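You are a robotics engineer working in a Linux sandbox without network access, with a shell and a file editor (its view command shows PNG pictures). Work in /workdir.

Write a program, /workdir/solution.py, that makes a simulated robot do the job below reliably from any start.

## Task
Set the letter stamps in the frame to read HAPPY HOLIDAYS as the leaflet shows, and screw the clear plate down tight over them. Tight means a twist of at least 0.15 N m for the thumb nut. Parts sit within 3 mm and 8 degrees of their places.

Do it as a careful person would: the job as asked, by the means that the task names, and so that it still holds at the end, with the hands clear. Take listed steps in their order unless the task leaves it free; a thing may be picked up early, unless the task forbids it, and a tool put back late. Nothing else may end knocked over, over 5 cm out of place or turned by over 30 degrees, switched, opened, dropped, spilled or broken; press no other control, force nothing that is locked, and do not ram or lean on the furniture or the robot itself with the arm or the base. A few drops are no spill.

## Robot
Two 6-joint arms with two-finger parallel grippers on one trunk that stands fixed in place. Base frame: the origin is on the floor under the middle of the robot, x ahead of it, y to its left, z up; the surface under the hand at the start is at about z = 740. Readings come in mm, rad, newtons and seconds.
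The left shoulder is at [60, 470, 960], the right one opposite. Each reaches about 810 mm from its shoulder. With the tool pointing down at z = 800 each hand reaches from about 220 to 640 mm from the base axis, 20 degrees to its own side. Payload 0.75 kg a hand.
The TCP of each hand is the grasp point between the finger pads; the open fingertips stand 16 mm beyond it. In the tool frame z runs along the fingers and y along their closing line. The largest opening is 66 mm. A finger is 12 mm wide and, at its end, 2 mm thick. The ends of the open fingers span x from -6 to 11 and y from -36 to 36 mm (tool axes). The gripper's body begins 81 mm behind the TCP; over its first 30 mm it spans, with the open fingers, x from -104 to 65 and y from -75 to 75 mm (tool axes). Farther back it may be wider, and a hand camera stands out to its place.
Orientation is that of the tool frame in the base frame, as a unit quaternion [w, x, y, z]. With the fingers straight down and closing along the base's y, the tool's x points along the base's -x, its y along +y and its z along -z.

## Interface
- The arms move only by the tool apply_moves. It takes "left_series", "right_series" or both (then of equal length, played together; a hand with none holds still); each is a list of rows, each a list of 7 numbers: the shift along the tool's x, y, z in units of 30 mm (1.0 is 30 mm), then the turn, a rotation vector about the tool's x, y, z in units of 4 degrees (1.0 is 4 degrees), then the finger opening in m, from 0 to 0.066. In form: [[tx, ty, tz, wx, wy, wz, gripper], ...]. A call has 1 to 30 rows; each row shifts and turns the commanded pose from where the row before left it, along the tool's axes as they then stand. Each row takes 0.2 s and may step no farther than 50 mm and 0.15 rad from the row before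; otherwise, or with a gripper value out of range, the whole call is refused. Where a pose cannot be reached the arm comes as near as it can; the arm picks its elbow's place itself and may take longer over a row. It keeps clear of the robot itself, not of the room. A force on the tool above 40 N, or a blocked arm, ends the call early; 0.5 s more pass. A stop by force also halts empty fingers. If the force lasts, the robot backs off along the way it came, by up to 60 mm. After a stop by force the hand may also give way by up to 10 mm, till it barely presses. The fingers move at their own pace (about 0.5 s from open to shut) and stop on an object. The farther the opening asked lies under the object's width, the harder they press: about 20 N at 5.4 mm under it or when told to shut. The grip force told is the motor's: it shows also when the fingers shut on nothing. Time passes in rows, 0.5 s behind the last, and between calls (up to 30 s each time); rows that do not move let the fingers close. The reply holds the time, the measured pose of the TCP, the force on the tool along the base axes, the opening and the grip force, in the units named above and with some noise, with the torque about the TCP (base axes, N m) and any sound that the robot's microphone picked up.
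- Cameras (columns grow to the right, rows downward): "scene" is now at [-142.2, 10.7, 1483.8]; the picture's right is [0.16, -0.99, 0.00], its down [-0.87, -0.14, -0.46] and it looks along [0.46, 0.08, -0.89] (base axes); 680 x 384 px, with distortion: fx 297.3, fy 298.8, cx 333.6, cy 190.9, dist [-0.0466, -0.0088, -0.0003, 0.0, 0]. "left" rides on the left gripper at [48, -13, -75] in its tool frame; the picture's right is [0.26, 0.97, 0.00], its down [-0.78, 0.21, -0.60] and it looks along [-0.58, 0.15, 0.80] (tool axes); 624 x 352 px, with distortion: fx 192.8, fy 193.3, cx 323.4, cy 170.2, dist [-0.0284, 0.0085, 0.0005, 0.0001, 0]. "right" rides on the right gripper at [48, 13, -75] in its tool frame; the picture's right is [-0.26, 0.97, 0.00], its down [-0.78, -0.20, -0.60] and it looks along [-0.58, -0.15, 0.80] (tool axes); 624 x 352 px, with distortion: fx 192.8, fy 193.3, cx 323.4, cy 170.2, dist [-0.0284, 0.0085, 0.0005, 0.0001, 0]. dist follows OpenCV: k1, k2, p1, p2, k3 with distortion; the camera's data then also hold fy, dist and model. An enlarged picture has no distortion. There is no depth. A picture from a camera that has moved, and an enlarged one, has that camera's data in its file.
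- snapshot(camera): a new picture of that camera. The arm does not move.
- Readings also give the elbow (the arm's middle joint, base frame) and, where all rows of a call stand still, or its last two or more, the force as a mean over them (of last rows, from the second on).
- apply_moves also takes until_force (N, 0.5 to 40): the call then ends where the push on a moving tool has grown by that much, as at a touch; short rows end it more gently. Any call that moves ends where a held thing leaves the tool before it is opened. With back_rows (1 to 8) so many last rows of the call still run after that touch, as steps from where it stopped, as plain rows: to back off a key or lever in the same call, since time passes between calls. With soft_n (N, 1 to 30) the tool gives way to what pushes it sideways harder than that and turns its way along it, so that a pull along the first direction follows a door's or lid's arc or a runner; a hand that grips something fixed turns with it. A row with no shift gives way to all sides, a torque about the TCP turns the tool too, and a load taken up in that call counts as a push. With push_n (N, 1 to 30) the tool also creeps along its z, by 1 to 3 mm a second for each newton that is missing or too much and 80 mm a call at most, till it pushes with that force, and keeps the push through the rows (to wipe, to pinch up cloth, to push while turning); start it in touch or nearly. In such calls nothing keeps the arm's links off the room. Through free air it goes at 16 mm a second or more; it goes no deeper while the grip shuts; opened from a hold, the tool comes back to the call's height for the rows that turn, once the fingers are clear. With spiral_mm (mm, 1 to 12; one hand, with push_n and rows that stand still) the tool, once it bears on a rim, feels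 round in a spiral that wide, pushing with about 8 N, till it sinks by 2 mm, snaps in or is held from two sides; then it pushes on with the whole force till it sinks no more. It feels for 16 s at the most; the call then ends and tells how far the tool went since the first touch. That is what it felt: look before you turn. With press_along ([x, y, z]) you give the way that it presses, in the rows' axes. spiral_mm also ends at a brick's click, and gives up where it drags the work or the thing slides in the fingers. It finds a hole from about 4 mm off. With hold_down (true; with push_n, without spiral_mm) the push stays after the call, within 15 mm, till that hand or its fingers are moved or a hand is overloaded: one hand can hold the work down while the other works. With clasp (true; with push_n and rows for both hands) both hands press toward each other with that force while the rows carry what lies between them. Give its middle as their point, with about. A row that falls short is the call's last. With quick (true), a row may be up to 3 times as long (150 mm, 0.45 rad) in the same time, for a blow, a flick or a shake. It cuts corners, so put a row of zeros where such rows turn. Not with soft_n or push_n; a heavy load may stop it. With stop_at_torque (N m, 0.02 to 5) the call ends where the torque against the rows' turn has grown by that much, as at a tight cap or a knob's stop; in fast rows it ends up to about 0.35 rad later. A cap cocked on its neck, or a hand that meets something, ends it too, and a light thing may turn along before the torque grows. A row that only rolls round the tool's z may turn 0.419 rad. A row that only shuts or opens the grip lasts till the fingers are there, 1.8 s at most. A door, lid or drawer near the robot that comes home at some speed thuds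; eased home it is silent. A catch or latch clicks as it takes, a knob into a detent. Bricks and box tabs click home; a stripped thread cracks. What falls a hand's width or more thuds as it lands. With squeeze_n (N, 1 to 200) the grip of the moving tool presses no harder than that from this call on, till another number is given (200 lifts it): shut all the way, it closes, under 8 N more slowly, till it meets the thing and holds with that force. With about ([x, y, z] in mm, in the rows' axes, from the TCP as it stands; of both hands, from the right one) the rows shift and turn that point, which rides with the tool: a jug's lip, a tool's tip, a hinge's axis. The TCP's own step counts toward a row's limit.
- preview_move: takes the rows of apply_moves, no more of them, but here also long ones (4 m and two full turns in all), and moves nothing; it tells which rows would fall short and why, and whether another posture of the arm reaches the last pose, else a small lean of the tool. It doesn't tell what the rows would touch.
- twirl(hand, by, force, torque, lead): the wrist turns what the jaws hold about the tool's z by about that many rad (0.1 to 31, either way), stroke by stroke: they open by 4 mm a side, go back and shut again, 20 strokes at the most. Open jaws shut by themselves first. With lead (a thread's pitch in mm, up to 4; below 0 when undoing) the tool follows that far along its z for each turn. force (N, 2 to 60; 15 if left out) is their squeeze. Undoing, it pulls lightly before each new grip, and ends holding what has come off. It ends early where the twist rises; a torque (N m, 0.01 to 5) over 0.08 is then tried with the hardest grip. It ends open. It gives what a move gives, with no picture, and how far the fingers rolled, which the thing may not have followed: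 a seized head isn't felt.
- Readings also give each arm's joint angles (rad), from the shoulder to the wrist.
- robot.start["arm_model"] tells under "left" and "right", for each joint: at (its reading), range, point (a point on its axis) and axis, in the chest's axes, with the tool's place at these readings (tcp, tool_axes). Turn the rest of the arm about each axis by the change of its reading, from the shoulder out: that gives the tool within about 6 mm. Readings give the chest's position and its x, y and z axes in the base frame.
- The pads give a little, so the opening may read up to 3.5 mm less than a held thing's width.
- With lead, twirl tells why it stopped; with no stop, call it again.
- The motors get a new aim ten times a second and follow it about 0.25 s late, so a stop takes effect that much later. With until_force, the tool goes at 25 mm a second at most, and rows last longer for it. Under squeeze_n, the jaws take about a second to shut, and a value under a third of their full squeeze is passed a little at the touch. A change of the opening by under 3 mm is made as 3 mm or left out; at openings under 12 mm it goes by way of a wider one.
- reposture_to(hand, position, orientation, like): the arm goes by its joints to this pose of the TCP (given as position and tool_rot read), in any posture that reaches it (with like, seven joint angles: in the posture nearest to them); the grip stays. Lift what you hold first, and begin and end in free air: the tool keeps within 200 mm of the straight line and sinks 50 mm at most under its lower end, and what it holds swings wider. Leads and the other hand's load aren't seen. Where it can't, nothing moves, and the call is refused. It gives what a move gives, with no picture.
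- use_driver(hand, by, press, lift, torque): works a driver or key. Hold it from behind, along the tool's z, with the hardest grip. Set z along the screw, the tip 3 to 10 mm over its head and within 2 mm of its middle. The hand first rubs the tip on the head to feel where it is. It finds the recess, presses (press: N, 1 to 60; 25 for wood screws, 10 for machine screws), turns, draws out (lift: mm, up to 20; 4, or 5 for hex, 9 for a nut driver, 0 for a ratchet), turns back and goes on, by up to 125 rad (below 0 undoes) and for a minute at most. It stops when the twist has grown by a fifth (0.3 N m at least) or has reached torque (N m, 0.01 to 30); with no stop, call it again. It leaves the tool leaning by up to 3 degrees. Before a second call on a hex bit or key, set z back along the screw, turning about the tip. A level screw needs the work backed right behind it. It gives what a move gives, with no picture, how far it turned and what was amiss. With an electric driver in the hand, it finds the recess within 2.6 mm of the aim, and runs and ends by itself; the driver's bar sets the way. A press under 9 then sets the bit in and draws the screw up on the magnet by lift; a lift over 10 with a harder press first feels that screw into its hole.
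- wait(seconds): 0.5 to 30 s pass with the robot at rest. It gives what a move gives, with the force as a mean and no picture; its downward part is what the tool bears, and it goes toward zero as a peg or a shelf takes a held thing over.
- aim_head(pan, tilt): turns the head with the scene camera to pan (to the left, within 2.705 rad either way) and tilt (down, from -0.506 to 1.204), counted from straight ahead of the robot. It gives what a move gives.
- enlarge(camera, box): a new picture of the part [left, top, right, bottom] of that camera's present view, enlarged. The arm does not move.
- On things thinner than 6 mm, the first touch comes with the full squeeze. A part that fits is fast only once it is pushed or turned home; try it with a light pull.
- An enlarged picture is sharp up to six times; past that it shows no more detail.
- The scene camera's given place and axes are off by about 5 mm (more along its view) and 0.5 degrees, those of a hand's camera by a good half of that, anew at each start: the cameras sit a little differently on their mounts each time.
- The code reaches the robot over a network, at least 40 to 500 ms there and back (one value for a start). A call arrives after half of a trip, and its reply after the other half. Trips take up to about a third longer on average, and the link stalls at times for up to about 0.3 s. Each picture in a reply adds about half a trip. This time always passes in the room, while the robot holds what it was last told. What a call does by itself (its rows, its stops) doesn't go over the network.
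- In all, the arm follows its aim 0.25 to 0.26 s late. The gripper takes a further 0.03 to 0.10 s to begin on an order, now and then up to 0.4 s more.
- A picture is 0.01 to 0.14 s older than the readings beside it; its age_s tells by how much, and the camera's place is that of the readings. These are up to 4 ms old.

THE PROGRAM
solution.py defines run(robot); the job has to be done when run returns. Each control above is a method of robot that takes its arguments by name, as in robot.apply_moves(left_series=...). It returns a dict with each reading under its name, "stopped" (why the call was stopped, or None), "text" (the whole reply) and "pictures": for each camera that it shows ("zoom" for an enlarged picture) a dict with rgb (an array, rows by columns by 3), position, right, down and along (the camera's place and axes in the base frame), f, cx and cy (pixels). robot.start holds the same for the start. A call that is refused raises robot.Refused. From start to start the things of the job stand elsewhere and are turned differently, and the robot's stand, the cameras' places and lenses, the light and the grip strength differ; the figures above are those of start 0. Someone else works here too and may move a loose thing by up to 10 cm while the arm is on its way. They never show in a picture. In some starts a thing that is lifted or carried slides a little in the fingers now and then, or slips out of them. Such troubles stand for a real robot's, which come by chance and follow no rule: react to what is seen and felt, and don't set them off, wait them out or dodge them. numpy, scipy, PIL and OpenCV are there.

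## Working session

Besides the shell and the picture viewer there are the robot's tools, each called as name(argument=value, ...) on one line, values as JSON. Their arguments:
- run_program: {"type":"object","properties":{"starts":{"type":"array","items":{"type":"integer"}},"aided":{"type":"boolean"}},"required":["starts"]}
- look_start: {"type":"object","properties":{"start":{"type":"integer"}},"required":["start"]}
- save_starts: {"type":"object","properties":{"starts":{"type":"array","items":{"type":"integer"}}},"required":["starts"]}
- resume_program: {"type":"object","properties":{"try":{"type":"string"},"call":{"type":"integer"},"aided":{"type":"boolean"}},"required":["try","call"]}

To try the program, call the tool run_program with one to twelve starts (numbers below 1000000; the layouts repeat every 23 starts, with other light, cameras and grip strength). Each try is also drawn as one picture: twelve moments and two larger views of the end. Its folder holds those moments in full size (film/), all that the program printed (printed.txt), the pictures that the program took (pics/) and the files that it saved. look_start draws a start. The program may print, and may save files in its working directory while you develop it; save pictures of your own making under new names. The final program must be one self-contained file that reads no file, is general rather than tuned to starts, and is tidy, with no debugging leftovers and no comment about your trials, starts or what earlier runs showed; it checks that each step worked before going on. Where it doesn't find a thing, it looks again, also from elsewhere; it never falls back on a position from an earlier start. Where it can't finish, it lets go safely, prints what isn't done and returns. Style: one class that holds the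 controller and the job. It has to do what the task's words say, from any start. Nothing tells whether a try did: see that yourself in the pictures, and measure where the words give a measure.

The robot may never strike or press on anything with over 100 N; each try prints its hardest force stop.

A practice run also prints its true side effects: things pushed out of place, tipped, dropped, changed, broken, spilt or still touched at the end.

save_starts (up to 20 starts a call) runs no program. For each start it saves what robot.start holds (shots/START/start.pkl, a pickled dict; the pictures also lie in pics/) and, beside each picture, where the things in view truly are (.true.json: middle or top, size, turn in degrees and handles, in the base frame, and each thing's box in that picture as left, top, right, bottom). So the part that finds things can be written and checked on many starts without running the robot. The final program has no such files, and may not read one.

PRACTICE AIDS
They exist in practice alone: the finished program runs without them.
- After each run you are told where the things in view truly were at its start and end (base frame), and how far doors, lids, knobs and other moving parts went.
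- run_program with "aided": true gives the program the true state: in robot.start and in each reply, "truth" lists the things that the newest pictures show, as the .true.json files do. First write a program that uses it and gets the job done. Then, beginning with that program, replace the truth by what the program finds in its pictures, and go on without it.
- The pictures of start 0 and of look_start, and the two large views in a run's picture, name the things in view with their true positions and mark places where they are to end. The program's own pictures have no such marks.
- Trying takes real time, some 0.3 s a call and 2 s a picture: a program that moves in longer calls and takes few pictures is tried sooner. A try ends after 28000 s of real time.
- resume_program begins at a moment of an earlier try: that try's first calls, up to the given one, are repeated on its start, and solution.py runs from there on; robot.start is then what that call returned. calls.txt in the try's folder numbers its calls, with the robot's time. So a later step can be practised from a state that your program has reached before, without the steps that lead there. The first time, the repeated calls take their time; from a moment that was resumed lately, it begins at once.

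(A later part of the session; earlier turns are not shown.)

run_program(starts=[9])

```text
start 9: the program crashed; ended at 114 s after 59 calls; force stops 0; side effects: none; picture: runs/013_start9/film.png
truly, at the start (base frame, mm): stamp frame middle [494.0, 119.0, 764.0], turned -109.0 degrees; red letter stamp middle [460.0, 565.0, 755.0], turned -85.0 degrees; red letter stamp middle [600.0, 404.0, 764.0], turned -90.0 degrees; blue letter stamp middle [600.0, 356.0, 764.0], turned -90.0 degrees; green letter stamp middle [617.0, 127.0, 755.0], turned -71.0 degrees; green letter stamp middle [358.0, 519.0, 755.0], turned 20.0 degrees; yellow letter stamp middle [550.0, 404.0, 764.0], turned -90.0 degrees; purple letter stamp middle [550.0, 356.0, 764.0], turned -90.0 degrees; orange letter stamp middle [685.0, 390.0, 755.0], turned -12.0 degrees; pink letter stamp middle [382.0, 367.0, 755.0], turned -173.0 degrees; pink letter stamp middle [500.0, 404.0, 764.0], turned -90.0 degrees; teal letter stamp middle [500.0, 356.0, 764.0], turned -90.0 degrees; brown letter stamp middle [606.0, 230.0, 755.0], turned 24.0 degrees; brown letter stamp middle [583.0, -321.0, 755.0], turned 64.0 degrees; clear keeper plate middle [576.0, -137.0, 774.0], turned -88.0 degrees; thumb nut middle [670.0, -157.0, 747.0], turned -163.0 degrees
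truly, at the end (base frame, mm): stamp frame middle [494.0, 119.0, 764.0], turned -109.0 degrees; red letter stamp middle [460.0, 565.0, 755.0], turned -85.0 degrees; red letter stamp middle [600.0, 404.0, 764.0], turned -90.0 degrees; blue letter stamp middle [600.0, 356.0, 764.0], turned -90.0 degrees; green letter stamp middle [617.0, 127.0, 755.0], turned -71.0 degrees; green letter stamp middle [358.0, 519.0, 755.0], turned 20.0 degrees; yellow letter stamp middle [550.0, 404.0, 764.0], turned -90.0 degrees; purple letter stamp middle [550.0, 356.0, 764.0], turned -90.0 degrees; orange letter stamp middle [685.0, 390.0, 755.0], turned -12.0 degrees; pink letter stamp middle [382.0, 367.0, 755.0], turned -173.0 degrees; pink letter stamp middle [500.0, 404.0, 764.0], turned -90.0 degrees; teal letter stamp middle [500.0, 356.0, 764.0], turned -90.0 degrees; brown letter stamp middle [606.0, 230.0, 755.0], turned 24.0 degrees; brown letter stamp middle [583.0, -321.0, 755.0], turned 64.0 degrees; clear keeper plate middle [576.0, -137.0, 774.0], turned -88.0 degrees; thumb nut middle [670.0, -157.0, 747.0], turned -163.0 degrees
Traceback (most recent call last):
  File "solution.py", line 4, in run
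    S=Dev(robot,900);S.prepare()
                     ~~~~~~~~~^^
  File "/workdir/dev/job.py", line 914, in prepare
    self.survey()
    ~~~~~~~~~~~^^
  File "/workdir/dev/wrap.py", line 30, in survey
    old=[t.pose for t in s.things];super().survey()
                                   ~~~~~~~~~~~~~~^^
  File "/workdir/dev/job.py", line 782, in survey
    if thing.pose is None and thing not in self.parts:
                              ^^^^^^^^^^^^^^^^^^^^^^^
ValueError: The truth value of an array with more than one element is ambiguous. Use a.any() or a.all()
```

```bash
cd /workdir; cut -c1-260 $(ls -dt runs/* | head -1)/log.txt
```

```text
[4 3s]   m1 fingers 0.80 [421.2, 335.6, 1031.9] y180.0 t179.4 d [1.3, -3.4, 1.9] 0.1
[6 4s]   m2 fingers 0.74 [289.7, -5.7, 1029.6] y179.9 t178.8 d [-0.2, -3.2, -1.7] 0.1
[20 34s]   m3 frame 0.76 [487.4, 132.8, 751.6] y-110.8 t3.1 d [-7.1, 7.4, -4.9] 3.6
[22 40s]   m4 frame 0.82 [500.2, 134.9, 765.9] y-109.1 t2.8 d [5.7, 9.5, 9.4] 2.8
[24 45s]   m5 frame 0.80 [504.7, 133.4, 755.3] y-109.4 t3.2 d [10.2, 8.0, -1.2] 3.3
[26 49s]   m6 frame 0.71 [493.8, 128.6, 756.5] y-110.5 t3.1 d [-0.7, 3.2, 0.0] 3.4
[28 54s]   m7 frame 0.76 [480.2, 113.9, 753.3] y-112.0 t2.4 d [-14.3, -11.5, -3.2] 3.9
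[30 59s]   m8 frame 0.83 [481.9, 126.8, 758.2] y-111.9 t2.3 d [-12.6, 1.4, 1.7] 3.7
[32 65s]   m9 frame 0.74 [491.1, 136.4, 753.1] y-109.9 t3.7 d [-3.4, 11.0, -3.4] 3.8
[37 83s]   m10 frame 0.85 [486.4, 113.1, 742.2] y-104.6 t5.2 d [-8.1, -12.3, -14.3] 6.9
[39 85s]   m11 frame 0.86 [489.1, 117.8, 747.1] y-104.9 t5.4 d [-5.4, -7.6, -9.4] 6.8
[41 88s]   m12 frame 0.80 [489.7, 119.6, 751.3] y-104.6 t4.9 d [-4.8, -5.8, -5.2] 6.7
[43 91s]   m13 frame 0.88 [493.1, 124.6, 759.8] y-104.7 t5.1 d [-1.4, -0.8, 3.3] 6.6
[45 94s]   m14 frame 0.89 [493.8, 125.4, 761.3] y-104.6 t5.0 d [-0.7, -0.0, 4.8] 6.7
[47 98s]   m15 frame 0.85 [497.4, 125.0, 766.4] y-105.6 t5.0 d [2.9, -0.4, 9.9] 6.0
[49 100s]   m16 frame 0.82 [499.9, 127.4, 770.7] y-105.4 t4.8 d [5.4, 2.0, 14.2] 6.1
```

```bash
cd /workdir && ls && wc -l dev/src/*.py dev/*.py && cat dev/src/00_head.py dev/src/10_class.py
```

```text
dev
pics
runs
shots
solution.py
start0
tools
view
   151 dev/src/00_head.py
   225 dev/src/10_class.py
    76 dev/src/20_models.py
   236 dev/src/30_vision.py
   226 dev/src/40_survey.py
    35 dev/base.py
    27 dev/c1.py
    38 dev/core.py
    16 dev/dim.py
    49 dev/dv.py
    17 dev/e1.py
    28 dev/e2.py
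    36 dev/edge.py
    29 dev/f1.py
    11 dev/f2.py
    17 dev/g1.py
    23 dev/geo.py
   914 dev/job.py
    24 dev/kin.py
    44 dev/m1.py
    23 dev/m2.py
    44 dev/m3.py
    16 dev/m4.py
    45 dev/m5.py
    33 dev/m6.py
    13 dev/o1.py
    13 dev/o2.py
    18 dev/o3.py
    12 dev/o4.py
    19 dev/s1.py
    43 dev/wrap.py
  2501 total
"""Set letter stamps to HAPPY HOLIDAYS in their frame and screw the clear plate down over them.

Lengths are in mm and angles in rad; a pose is a 4 x 4 matrix in the base frame.
"""
from types import SimpleNamespace as Bag

import cv2
import numpy as np
from numpy.linalg import inv, norm
from scipy.optimize import least_squares
from scipy.spatial import ConvexHull
from scipy.spatial.transform import Rotation

DEG = np.pi / 180
TABLE = 740.0

# Head colour (log red/green, log yellow/blue, brightness against the table), ink (1 white, -1 black)
# and outline (tenths of a mm) of each letter.
LETTERS = {
    "H": ((-0.40, 0.11, 0.5), 1, "-46,54 -46,-54 -23,-54 -23,-8 23,-8 23,-54 46,-54 46,54 23,54 23,11 -23,11 -23,54"),
    "A": ((1.00, 0.42, 0.5), 1, "-13,54 -52,-54 -29,-54 -20,-27 20,-27 29,-54 52,-54 13,54 | 0,36 15,-9 -15,-9"),
    "P": ((0.40, 0.07, 0.8), -1, "-43,54 -43,-54 -21,-54 -21,-16 15,-15 29,-9 38,0 43,12 43,27 38,40 26,50 10,54"
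                                 " | -21,36 3,37 16,33 22,22 19,8 7,1 -21,1"),
    "Y": ((0.36, 0.42, 0.45), 1, "-48,54 -11,-10 -11,-54 11,-54 11,-10 48,54 25,54 0,9 -25,54"),
    "O": ((0.58, 0.75, 0.7), 1, "0,55 24,51 42,38 51,20 54,0 51,-20 42,-38 24,-51 0,-55 -24,-51 -42,-38 -51,-20 -54,0"
                                " -51,20 -42,38 -24,51 | 0,37 17,32 27,21 31,0 27,-21 17,-32 0,-37 -17,-32 -27,-21"
                                " -31,0 -27,21 -17,32"),
    "L": ((0.34, -0.30, 0.7), 1, "-40,54 -40,-54 40,-54 40,-36 -17,-36 -17,54"),
    "I": ((0.24, 0.98, 0.8), -1, "-11,54 -11,-54 11,-54 11,54"),
    "D": ((-0.17, -0.42, 0.6), 1, "-47,54 -47,-54 4,-54 30,-44 42,-28 48,-4 45,20 37,36 24,47 5,54"
                                  " | -25,36 -3,36 16,27 25,6 23,-15 14,-29 -3,-36 -25,-36"),
    "S": ((-0.37, -0.14, 0.8), -1, "-22,51 -36,42 -41,23 -34,5 18,-12 24,-23 16,-36 -6,-38 -19,-34 -25,-23 -45,-26"
                                   " -35,-45 -16,-53 10,-54 30,-49 42,-37 45,-20 35,0 -14,15 -21,27 -1,39 15,35 21,26"
                                   " 42,29 32,47 4,55"),
}
POCKETS = [(letter, (i - (len(word) - 1) / 2) * 21.0, y)
           for word, y in (("HAPPY", 20.0), ("HOLIDAYS", -20.0)) for i, letter in enumerate(word)]
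STUDS = (-100.0, 100.0)

# Joints from the waist to the wrist's roll: the range that is used, and how far their readings are off as a rule.
JOINT_LOW = np.array([-2.0, -2.9, 0.24, -1.7, 0.25, -2.95])
JOINT_HIGH = np.array([2.0, -0.18, 2.8, 1.7, 2.1, 2.95])
JOINT_ERROR = np.array([0.8, 0.5, 0.6, 2.5, 1.5, 0.8]) * DEG

# How far a fitted pose may stray from its guess, as shifts and turns in the base axes.
LEVEL = np.array([10, 10, 0.3, 0.001, 0.001, 0.2])
FLAT = np.array([10, 10, 4, 0.004, 0.004, 0.2])
RESTING = np.array([10, 10, 5, 0.05, 0.05, 0.2])
FREE = np.array([10, 10, 10, 0.1, 0.1, 0.2])

# The map of heights: its corner, its cell, and the robot's stand on it.
MAP_CORNER, MAP_CELL, MAP_SHAPE = np.array([0.0, -900.0]), 1.5, (700, 1200)
STAND_FRONT, STAND_TOP = 190.0, 845.0


def shift(x=0.0, y=0.0, z=0.0):
    x, y, z = np.broadcast_arrays(x, y, z)
    pose = np.tile(np.eye(4), x.shape + (1, 1))
    pose[..., 0, 3], pose[..., 1, 3], pose[..., 2, 3] = x, y, z
    return pose


def turn(axis, angle):
    i, j = {"x": (1, 2), "y": (2, 0), "z": (0, 1)}[axis]
    pose = np.tile(np.eye(4), np.shape(angle) + (1, 1))
    pose[..., i, i] = pose[..., j, j] = np.cos(angle)
    pose[..., j, i], pose[..., i, j] = np.sin(angle), -np.sin(angle)
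    return pose


def from_vector(vector):
    """The pose of a shift and a rotation vector."""
    pose = shift(*vector[:3])
    pose[:3, :3] = Rotation.from_rotvec(vector[3:]).as_matrix()
    return pose


def to_vector(pose):
    return np.concatenate([pose[..., :3, 3], Rotation.from_matrix(pose[..., :3, :3]).as_rotvec()], -1)


def apply(pose, points):
    return np.asarray(points, float) @ np.swapaxes(pose[..., :3, :3], -1, -2) + pose[..., None, :3, 3]


def heading(pose):
    return np.arctan2(pose[..., 1, 0], pose[..., 0, 0])


def apart(a, b):
    """The distance and the angle between two poses."""
    vector = to_vector(inv(a) @ b)
    return norm(vector[..., :3], axis=-1), norm(vector[..., 3:], axis=-1)


def wrap(angle, period=2 * np.pi):
    return (angle + period / 2) % period - period / 2


def ring(radius, z, x=0.0, corners=16):
    angles = np.arange(corners) * 2 * np.pi / corners
    return np.c_[x + radius * np.cos(angles), radius * np.sin(angles), np.full(corners, z)]


def oblong(length, width, z, x=0.0, y=0.0, cut=0.0):
    corners = [(1, 1), (-1, 1), (-1, -1), (1, -1)]
    cuts = [[(0, cut), (cut, 0)][::a * b] if cut else [(0, 0)] for a, b in corners]
    return np.array([(x + a * (length / 2 - u), y + b * (width / 2 - v), z)
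                     for (a, b), pairs in zip(corners, cuts) for u, v in pairs])


def solid(*rings, crease=0.5):
    """A convex body. Edges flatter than the crease (a cosine) show only on its silhouette."""
    points = np.vstack(rings)
    hull = ConvexHull(points)
    normals = hull.equations[:, :3]
    edges = [(*points[np.delete(hull.simplices[i], k)], normals[i], normals[j], normals[i] @ normals[j] < crease)
             for i, neighbours in enumerate(hull.neighbors) for k, j in enumerate(neighbours)
             if i < j and normals[i] @ normals[j] < 0.9999]
    triangles = points[hull.simplices]
    areas = norm(np.cross(triangles[:, 1] - triangles[:, 0], triangles[:, 2] - triangles[:, 0]), axis=1)
    mixes = np.array([(4, 1, 1), (1, 4, 1), (1, 1, 4), (3, 3, 1), (3, 1, 3), (1, 3, 3)])
    skin = (mixes / mixes.sum(1, keepdims=True) @ triangles[areas > 0.2 * areas.max()]).reshape(-1, 3)
    return Bag(points=points, planes=np.unique(hull.equations.round(5), axis=0), edges=edges, skin=skin)


def block(length, width, low, high, x=0.0, y=0.0, cut=0.0, bevel=0.0):
    levels = [(low, bevel), (low + bevel, 0), (high - bevel, 0), (high, bevel)] if bevel else [(low, 0), (high, 0)]
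    return solid(*[oblong(length - 2 * inset, width - 2 * inset, z, x, y, cut) for z, inset in levels])


def shape(solids, marks, spacing, **traits):
    """Bodies and the outlines marked on them, with all their edges sampled for matching against pictures."""
    edges = [edge for body in solids for edge in body.edges]
    for mark in marks:
        normal = np.cross(mark - mark.mean(0), np.roll(mark, -1, 0) - mark.mean(0)).sum(0)
        normal *= np.sign(normal[2]) / norm(normal)
        edges += [(a, b, normal, normal, True) for a, b in zip(mark, np.roll(mark, -1, 0))]
    samples = []
    for a, b, left, right, sharp in edges:
        length = norm(b - a)
        count = int(length / spacing + 0.6)
        samples += [(a + (b - a) * (k + 0.7) / (count + 0.4), (b - a) / length, left, right, sharp)
                    for k in range(count)]
    points, tangents, left, right, sharp = map(np.array, zip(*samples))
    bulk = traits.pop("bulk", solids + traits.pop("clear", []))
    corners = np.vstack([body.points for body in bulk])
    return Bag(solids=solids, bulk=bulk, corners=corners, radius=norm(corners, axis=1).max(), points=points,
               tangents=tangents, left=left, right=right, sharp=sharp, **{"colour": None, "glyph": None, **traits})


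class StampSetter:
    """The controller of both arms, and the job."""

    def __init__(self, robot):
        self.robot = robot
        self.reply = robot.start
        self.arms = [self.make_arm("left", 1), self.make_arm("right", -1)]
        self.frame, self.rack, self.tray, self.leaflet, self.plate = map(self.make_thing, (
            self.frame_model(), self.rack_model(), self.tray_model(), self.leaflet_model(), self.plate_model()))
        self.stamps = [self.make_thing(self.stamp_model(letter)) for letter, _, _ in POCKETS]
        self.nuts = [self.make_thing(self.nut_model()) for _ in STUDS]
        self.parts = [self.plate] + self.stamps + self.nuts
        self.things = [self.frame, self.rack, self.tray, self.leaflet] + self.parts
        self.head = self.head_error = np.eye(4)

    @staticmethod
    def make_thing(model):
        """pose is None while the thing is not found; seat is its pose in the frame once it is set there."""
        return Bag(model=model, pose=None, seat=None, votes=np.zeros(4))

    def make_arm(self, name, side):
        start = self.robot.start
        chain = start["arm_model"][name]
        shoulder, elbow, wrist = (np.array(chain["point"][i]) for i in (1, 3, 5))
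        arm = Bag(name=name, side=side, shoulder=shift(*shoulder + start["chest position"]), offsets=np.zeros(6),
                  links=(norm(elbow - shoulder), norm(wrist - elbow), norm(chain["tcp"] - wrist)),
                  drag=np.zeros((2, 6)), gap=66.0, held=None, grip=None, parked=False)
        arm.joints = arm.command = self.inverse(arm, self.reading(arm))
        arm.mount = arm.told_mount = inv(self.reading(arm)) @ self.camera_pose(start["pictures"][name])
        return arm

    # ---------------------------------------------------------------- the arms

    def reading(self, arm):
        pose = shift(*self.reply[arm.name + "_position"])
        pose[:3, :3] = Rotation.from_quat(np.roll(self.reply[arm.name + "_tool_rot"], -1)).as_matrix()
        return pose

    @staticmethod
    def forward(arm, joints):
        waist, lift, elbow, twist, pitch, roll = np.moveaxis(joints, -1, 0)
        upper, fore, hand = arm.links
        return (arm.shoulder @ turn("z", waist) @ turn("y", lift) @ shift(upper) @ turn("y", elbow) @ shift(fore)
                @ turn("x", twist) @ turn("y", pitch) @ turn("x", roll) @ shift(hand) @ turn("y", np.pi / 2))

    @staticmethod
    def inverse(arm, pose):
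        """The joints for a tool pose, elbow up. Out of reach, the elbow comes out straight."""
        upper, fore, hand = arm.links
        pose = inv(arm.shoulder) @ pose @ turn("y", -np.pi / 2)
        wrist = pose[..., :3, 3] - hand * pose[..., :3, 0]
        span = norm(wrist, axis=-1)
        waist = np.arctan2(wrist[..., 1], wrist[..., 0])
        elbow = np.arccos(np.clip((span ** 2 - upper ** 2 - fore ** 2) / (2 * upper * fore), -1, 1))
        lift = -np.arcsin(wrist[..., 2] / span) - np.arctan2(fore * np.sin(elbow), upper + fore * np.cos(elbow))
        rest = turn("y", -lift - elbow) @ turn("z", -waist) @ pose
        return np.stack([waist, lift, elbow, np.arctan2(rest[..., 1, 0], -rest[..., 2, 0]),
                         np.arccos(np.clip(rest[..., 0, 0], -1, 1)), np.arctan2(rest[..., 0, 1], rest[..., 0, 2])], -1)

    def tool(self, arm):
        """Where the tool truly is."""
        return self.forward(arm, arm.joints + arm.offsets)

    def solve(self, arm, pose):
        """The joint readings that truly bring the tool to a pose."""
        return self.inverse(arm, pose) - arm.offsets

    @staticmethod
    def within(joints, grace=0.0):
        return ((joints > JOINT_LOW - grace) & (joints < JOINT_HIGH + grace)).all(-1)

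    def take_reply(self, reply):
        self.reply = reply
        for arm in self.arms:
            arm.joints = self.inverse(arm, self.reading(arm))
            if arm.held:
                arm.held.pose = self.tool(arm) @ arm.grip

    def friction(self, arm, joints):
        """How far each joint's command has to lead it to slide it backward, and forward."""
        lever = norm((self.forward(arm, joints) @ [0, 0, -110, 1] - arm.shoulder[:, 3])[..., :2], axis=-1)[..., None]
        middle = lever * [0, -4e-5, 0, 0, 0, 0] + [0, 0, -0.002, 0, 0, 0]
        half = lever * [0, 2e-5, 0, 0, 0, 0] + [0.003, 0.010, 0.010, 0.006, 0.005, 0.004]
        return middle - half + arm.drag[0], middle + half + arm.drag[1]

    def anchor(self, arm):
        """Make the robot's commanded pose a known one that holds the arm where it is."""
        arm.command = arm.joints + sum(self.friction(arm, arm.joints)) / 2
        pose = self.forward(arm, arm.command)
        self.take_reply(self.robot.reposture_to(
            hand=arm.name, position=pose[:3, 3].tolist(), like=list(self.reply[arm.name + "_joint angles"]),
            orientation=np.roll(Rotation.from_matrix(pose[:3, :3]).as_quat(), 1).tolist()))

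    def send(self, arm, commands):
        """Play joint commands as rows. False if the robot stopped short."""
        poses = [self.forward(arm, arm.command)]
        for a, b in zip([arm.command, *commands], commands):
            distance, angle = apart(self.forward(arm, a), self.forward(arm, b))
            count = int(max(distance / 42, angle / 0.13)) + 1
            poses += list(self.forward(arm, np.linspace(a, b, count + 1)[1:]))
        steps = to_vector(inv(poses[:-1]) @ np.array(poses[1:])) / np.repeat([30, 4 * DEG], 3)
        rows = np.c_[steps, np.full(len(steps), arm.gap / 1000)].tolist()
        arm.command, arm.parked = commands[-1], False
        for first in range(0, len(rows), 30):
            self.take_reply(self.robot.apply_moves(**{arm.name + "_series": rows[first:first + 30]}))
            if self.reply["stopped"]:
                self.anchor(arm)
                return False
        return True

    def drive(self, arm, path, free=True):
        """Follow joint waypoints, leading each joint by its friction. A move through free air teaches the friction."""
        path = np.clip(np.atleast_2d(path), JOINT_LOW - 0.06, JOINT_HIGH + [0.06, 0.015, 0.06, 0.06, 0.06, 0.06])
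        ways = np.clip(np.diff([arm.joints, *path], axis=0) / 0.0004, -1, 1)
        backward, onward = self.friction(arm, path)
        resting = path + (onward + backward) / 2
        leading = resting + ways * (onward - backward) / 2
        if not self.send(arm, [*leading, leading[-1], resting[-1]]):
            return False
        miss = path[-1] - arm.joints
        if free and abs(miss).max() < 0.03:
            arm.drag = np.clip(arm.drag + 0.6 * miss * [ways[-1] == -1, ways[-1] == 1], -0.025, 0.025)
        return True

    def glide(self, arm, pose, step=8.0, free=True):
        """Take the tool straight to a pose, in steps of this length."""
        here = self.tool(arm)
        change = to_vector(inv(here) @ pose)
        count = int(max(norm(change[:3]) / step, norm(change[3:]) / (step / 100))) + 1
        poses = np.array([here @ from_vector(change * k / count) for k in range(1, count + 1)])
        return self.drive(arm, self.solve(arm, poses), free)

    def settle(self, arm, pose, across=0.5, angle=0.4 * DEG):
        """Correct the tool in free air till it stands at a pose, or nearly."""
        for _ in range(6):
            here = self.tool(arm)
            miss = pose[:3, 3] - here[:3, 3]
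            if apart(here, pose)[1] > angle:
                goal = self.solve(arm, pose)
            elif norm(miss * [1, 1, 0.4]) > across:
                nudged = self.forward(arm, arm.joints + arm.offsets + 1e-4 * np.eye(6)[:3])[:, :3, 3] - here[:3, 3]
                goal = arm.joints + np.r_[np.linalg.solve(nudged.T / 1e-4, miss), 0, 0, 0]
            else:
                return True
            if not self.drive(arm, goal):
                break
        return False

    def set_gap(self, arm, gap):
        """Open or shut the fingers. Returns the gap that they reach."""
        arm.gap = gap
        self.send(arm, [arm.command])
        return self.reply[arm.name + "_finger_gap"]

    def travel(self, arm, pose):
        """Go to a pose over everything in the way, with the other arm out of the way."""
        for other in self.arms:
            if other is not arm:
                self.park(other)
        return self.swing(arm, pose)

    def swing(self, arm, pose):
        goal = self.solve(arm, pose)
        count = int(max(abs(goal - arm.joints) / [0.06, 0.06, 0.08, 0.1, 0.1, 0.11])) + 2
        poses = self.forward(arm, np.linspace(arm.joints, goal, count) + arm.offsets)
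        ground = self.ground(arm.held)
        room = self.headroom(ground.wide, poses, self.hand_points(arm.gap))
        if arm.held:
            room = np.minimum(room, self.headroom(ground.wide, poses @ arm.grip, arm.held.model.corners))
        rise = 18 - room.min()
        if rise > 4 and apart(poses[0], pose)[0] > 15:
            slope = shift(z=np.linspace(0, min(rise, 150), int(rise / 15) + 2)[:, None])
            poses = np.vstack([slope[1:, 0] @ poses[0], slope[-1] @ poses[1:], slope[-2::-1, 0] @ pose])
        else:
            poses = poses[1:]
        return self.drive(arm, self.solve(arm, poses))

    def park(self, arm):
        """Take the hand aside, out of the head camera's view and out of the other arm's way."""
        if not arm.parked:
            pose = shift(150, 700 * arm.side, 1030) @ turn("z", arm.side * np.pi / 4) @ turn("y", np.pi)
            arm.parked = self.swing(arm, pose) or self.swing(arm, pose)

    # ---------------------------------------------------------------- room to move in

    @staticmethod
    def cells(points):
        return np.clip(np.round((points[..., :2] - MAP_CORNER) / MAP_CELL).astype(int), 0, np.array(MAP_SHAPE) - 1)

    def heights(self, things):
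        """A map of how high these things and the robot's stand rise."""
        heights = np.full(MAP_SHAPE, TABLE, np.float32)
        heights[:int(STAND_FRONT / MAP_CELL)] = STAND_TOP
        bodies = [apply(thing.pose, body.points) for thing in things if thing.pose is not None for body in thing.model.bulk]
        for points in sorted(bodies, key=lambda points: points[:, 2].max()):
            cv2.fillConvexPoly(heights, cv2.convexHull(np.int32(self.cells(points)[:, ::-1])), points[:, 2].max())
        return heights

    def ground(self, but=None):
        """The heights of all things but one, grown by a tight and by a wide margin."""
        heights = self.heights([thing for thing in self.things if thing is not but])
        return Bag(heights=heights, tight=cv2.dilate(heights, np.ones((3, 3))),
                   wide=cv2.dilate(heights, cv2.getStructuringElement(cv2.MORPH_ELLIPSE, (13, 13))))

    def headroom(self, heights, poses, points):
        """For each pose, how far the lowest of these points on it stays above a map of heights."""
        world = apply(poses, points)
        cells = self.cells(world)
        return (world[..., 2] - heights[cells[..., 0], cells[..., 1]]).min(-1)

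    @staticmethod
    def finger_points(gap):
        back = np.array([0, 3, 6, 10, 15, 22, 30, 40, 52, 66, 82])[:, None, None]
        tips = np.array([(-3.2, 1.6, 15.2), (1.6, 1.6, 15.4), (6.5, 1.6, 15.5), (-3.2, 0, 15.2), (6.5, 0, 15.5)])
        slopes = np.array([(-0.37, 0.44, -1), (-0.1, 0.44, -1), (0.19, 0.44, -1), (-0.37, 0.1, -1), (0.19, 0.1, -1)])
        points = (tips + back * slopes).reshape(-1, 3) + [0, gap / 2, 0]
        return np.vstack([points, points * [1, -1, 1]])

    @staticmethod
    def body_points():
        return np.array([(x, y, z) for x in np.linspace(-104, 65, 9) for y in np.linspace(-75, 75, 9) for z in (-81, -111)
                         if z == -81 or x in (-104, 65)])

    def hand_points(self, gap):
        return np.vstack([self.finger_points(gap), self.body_points()])
```

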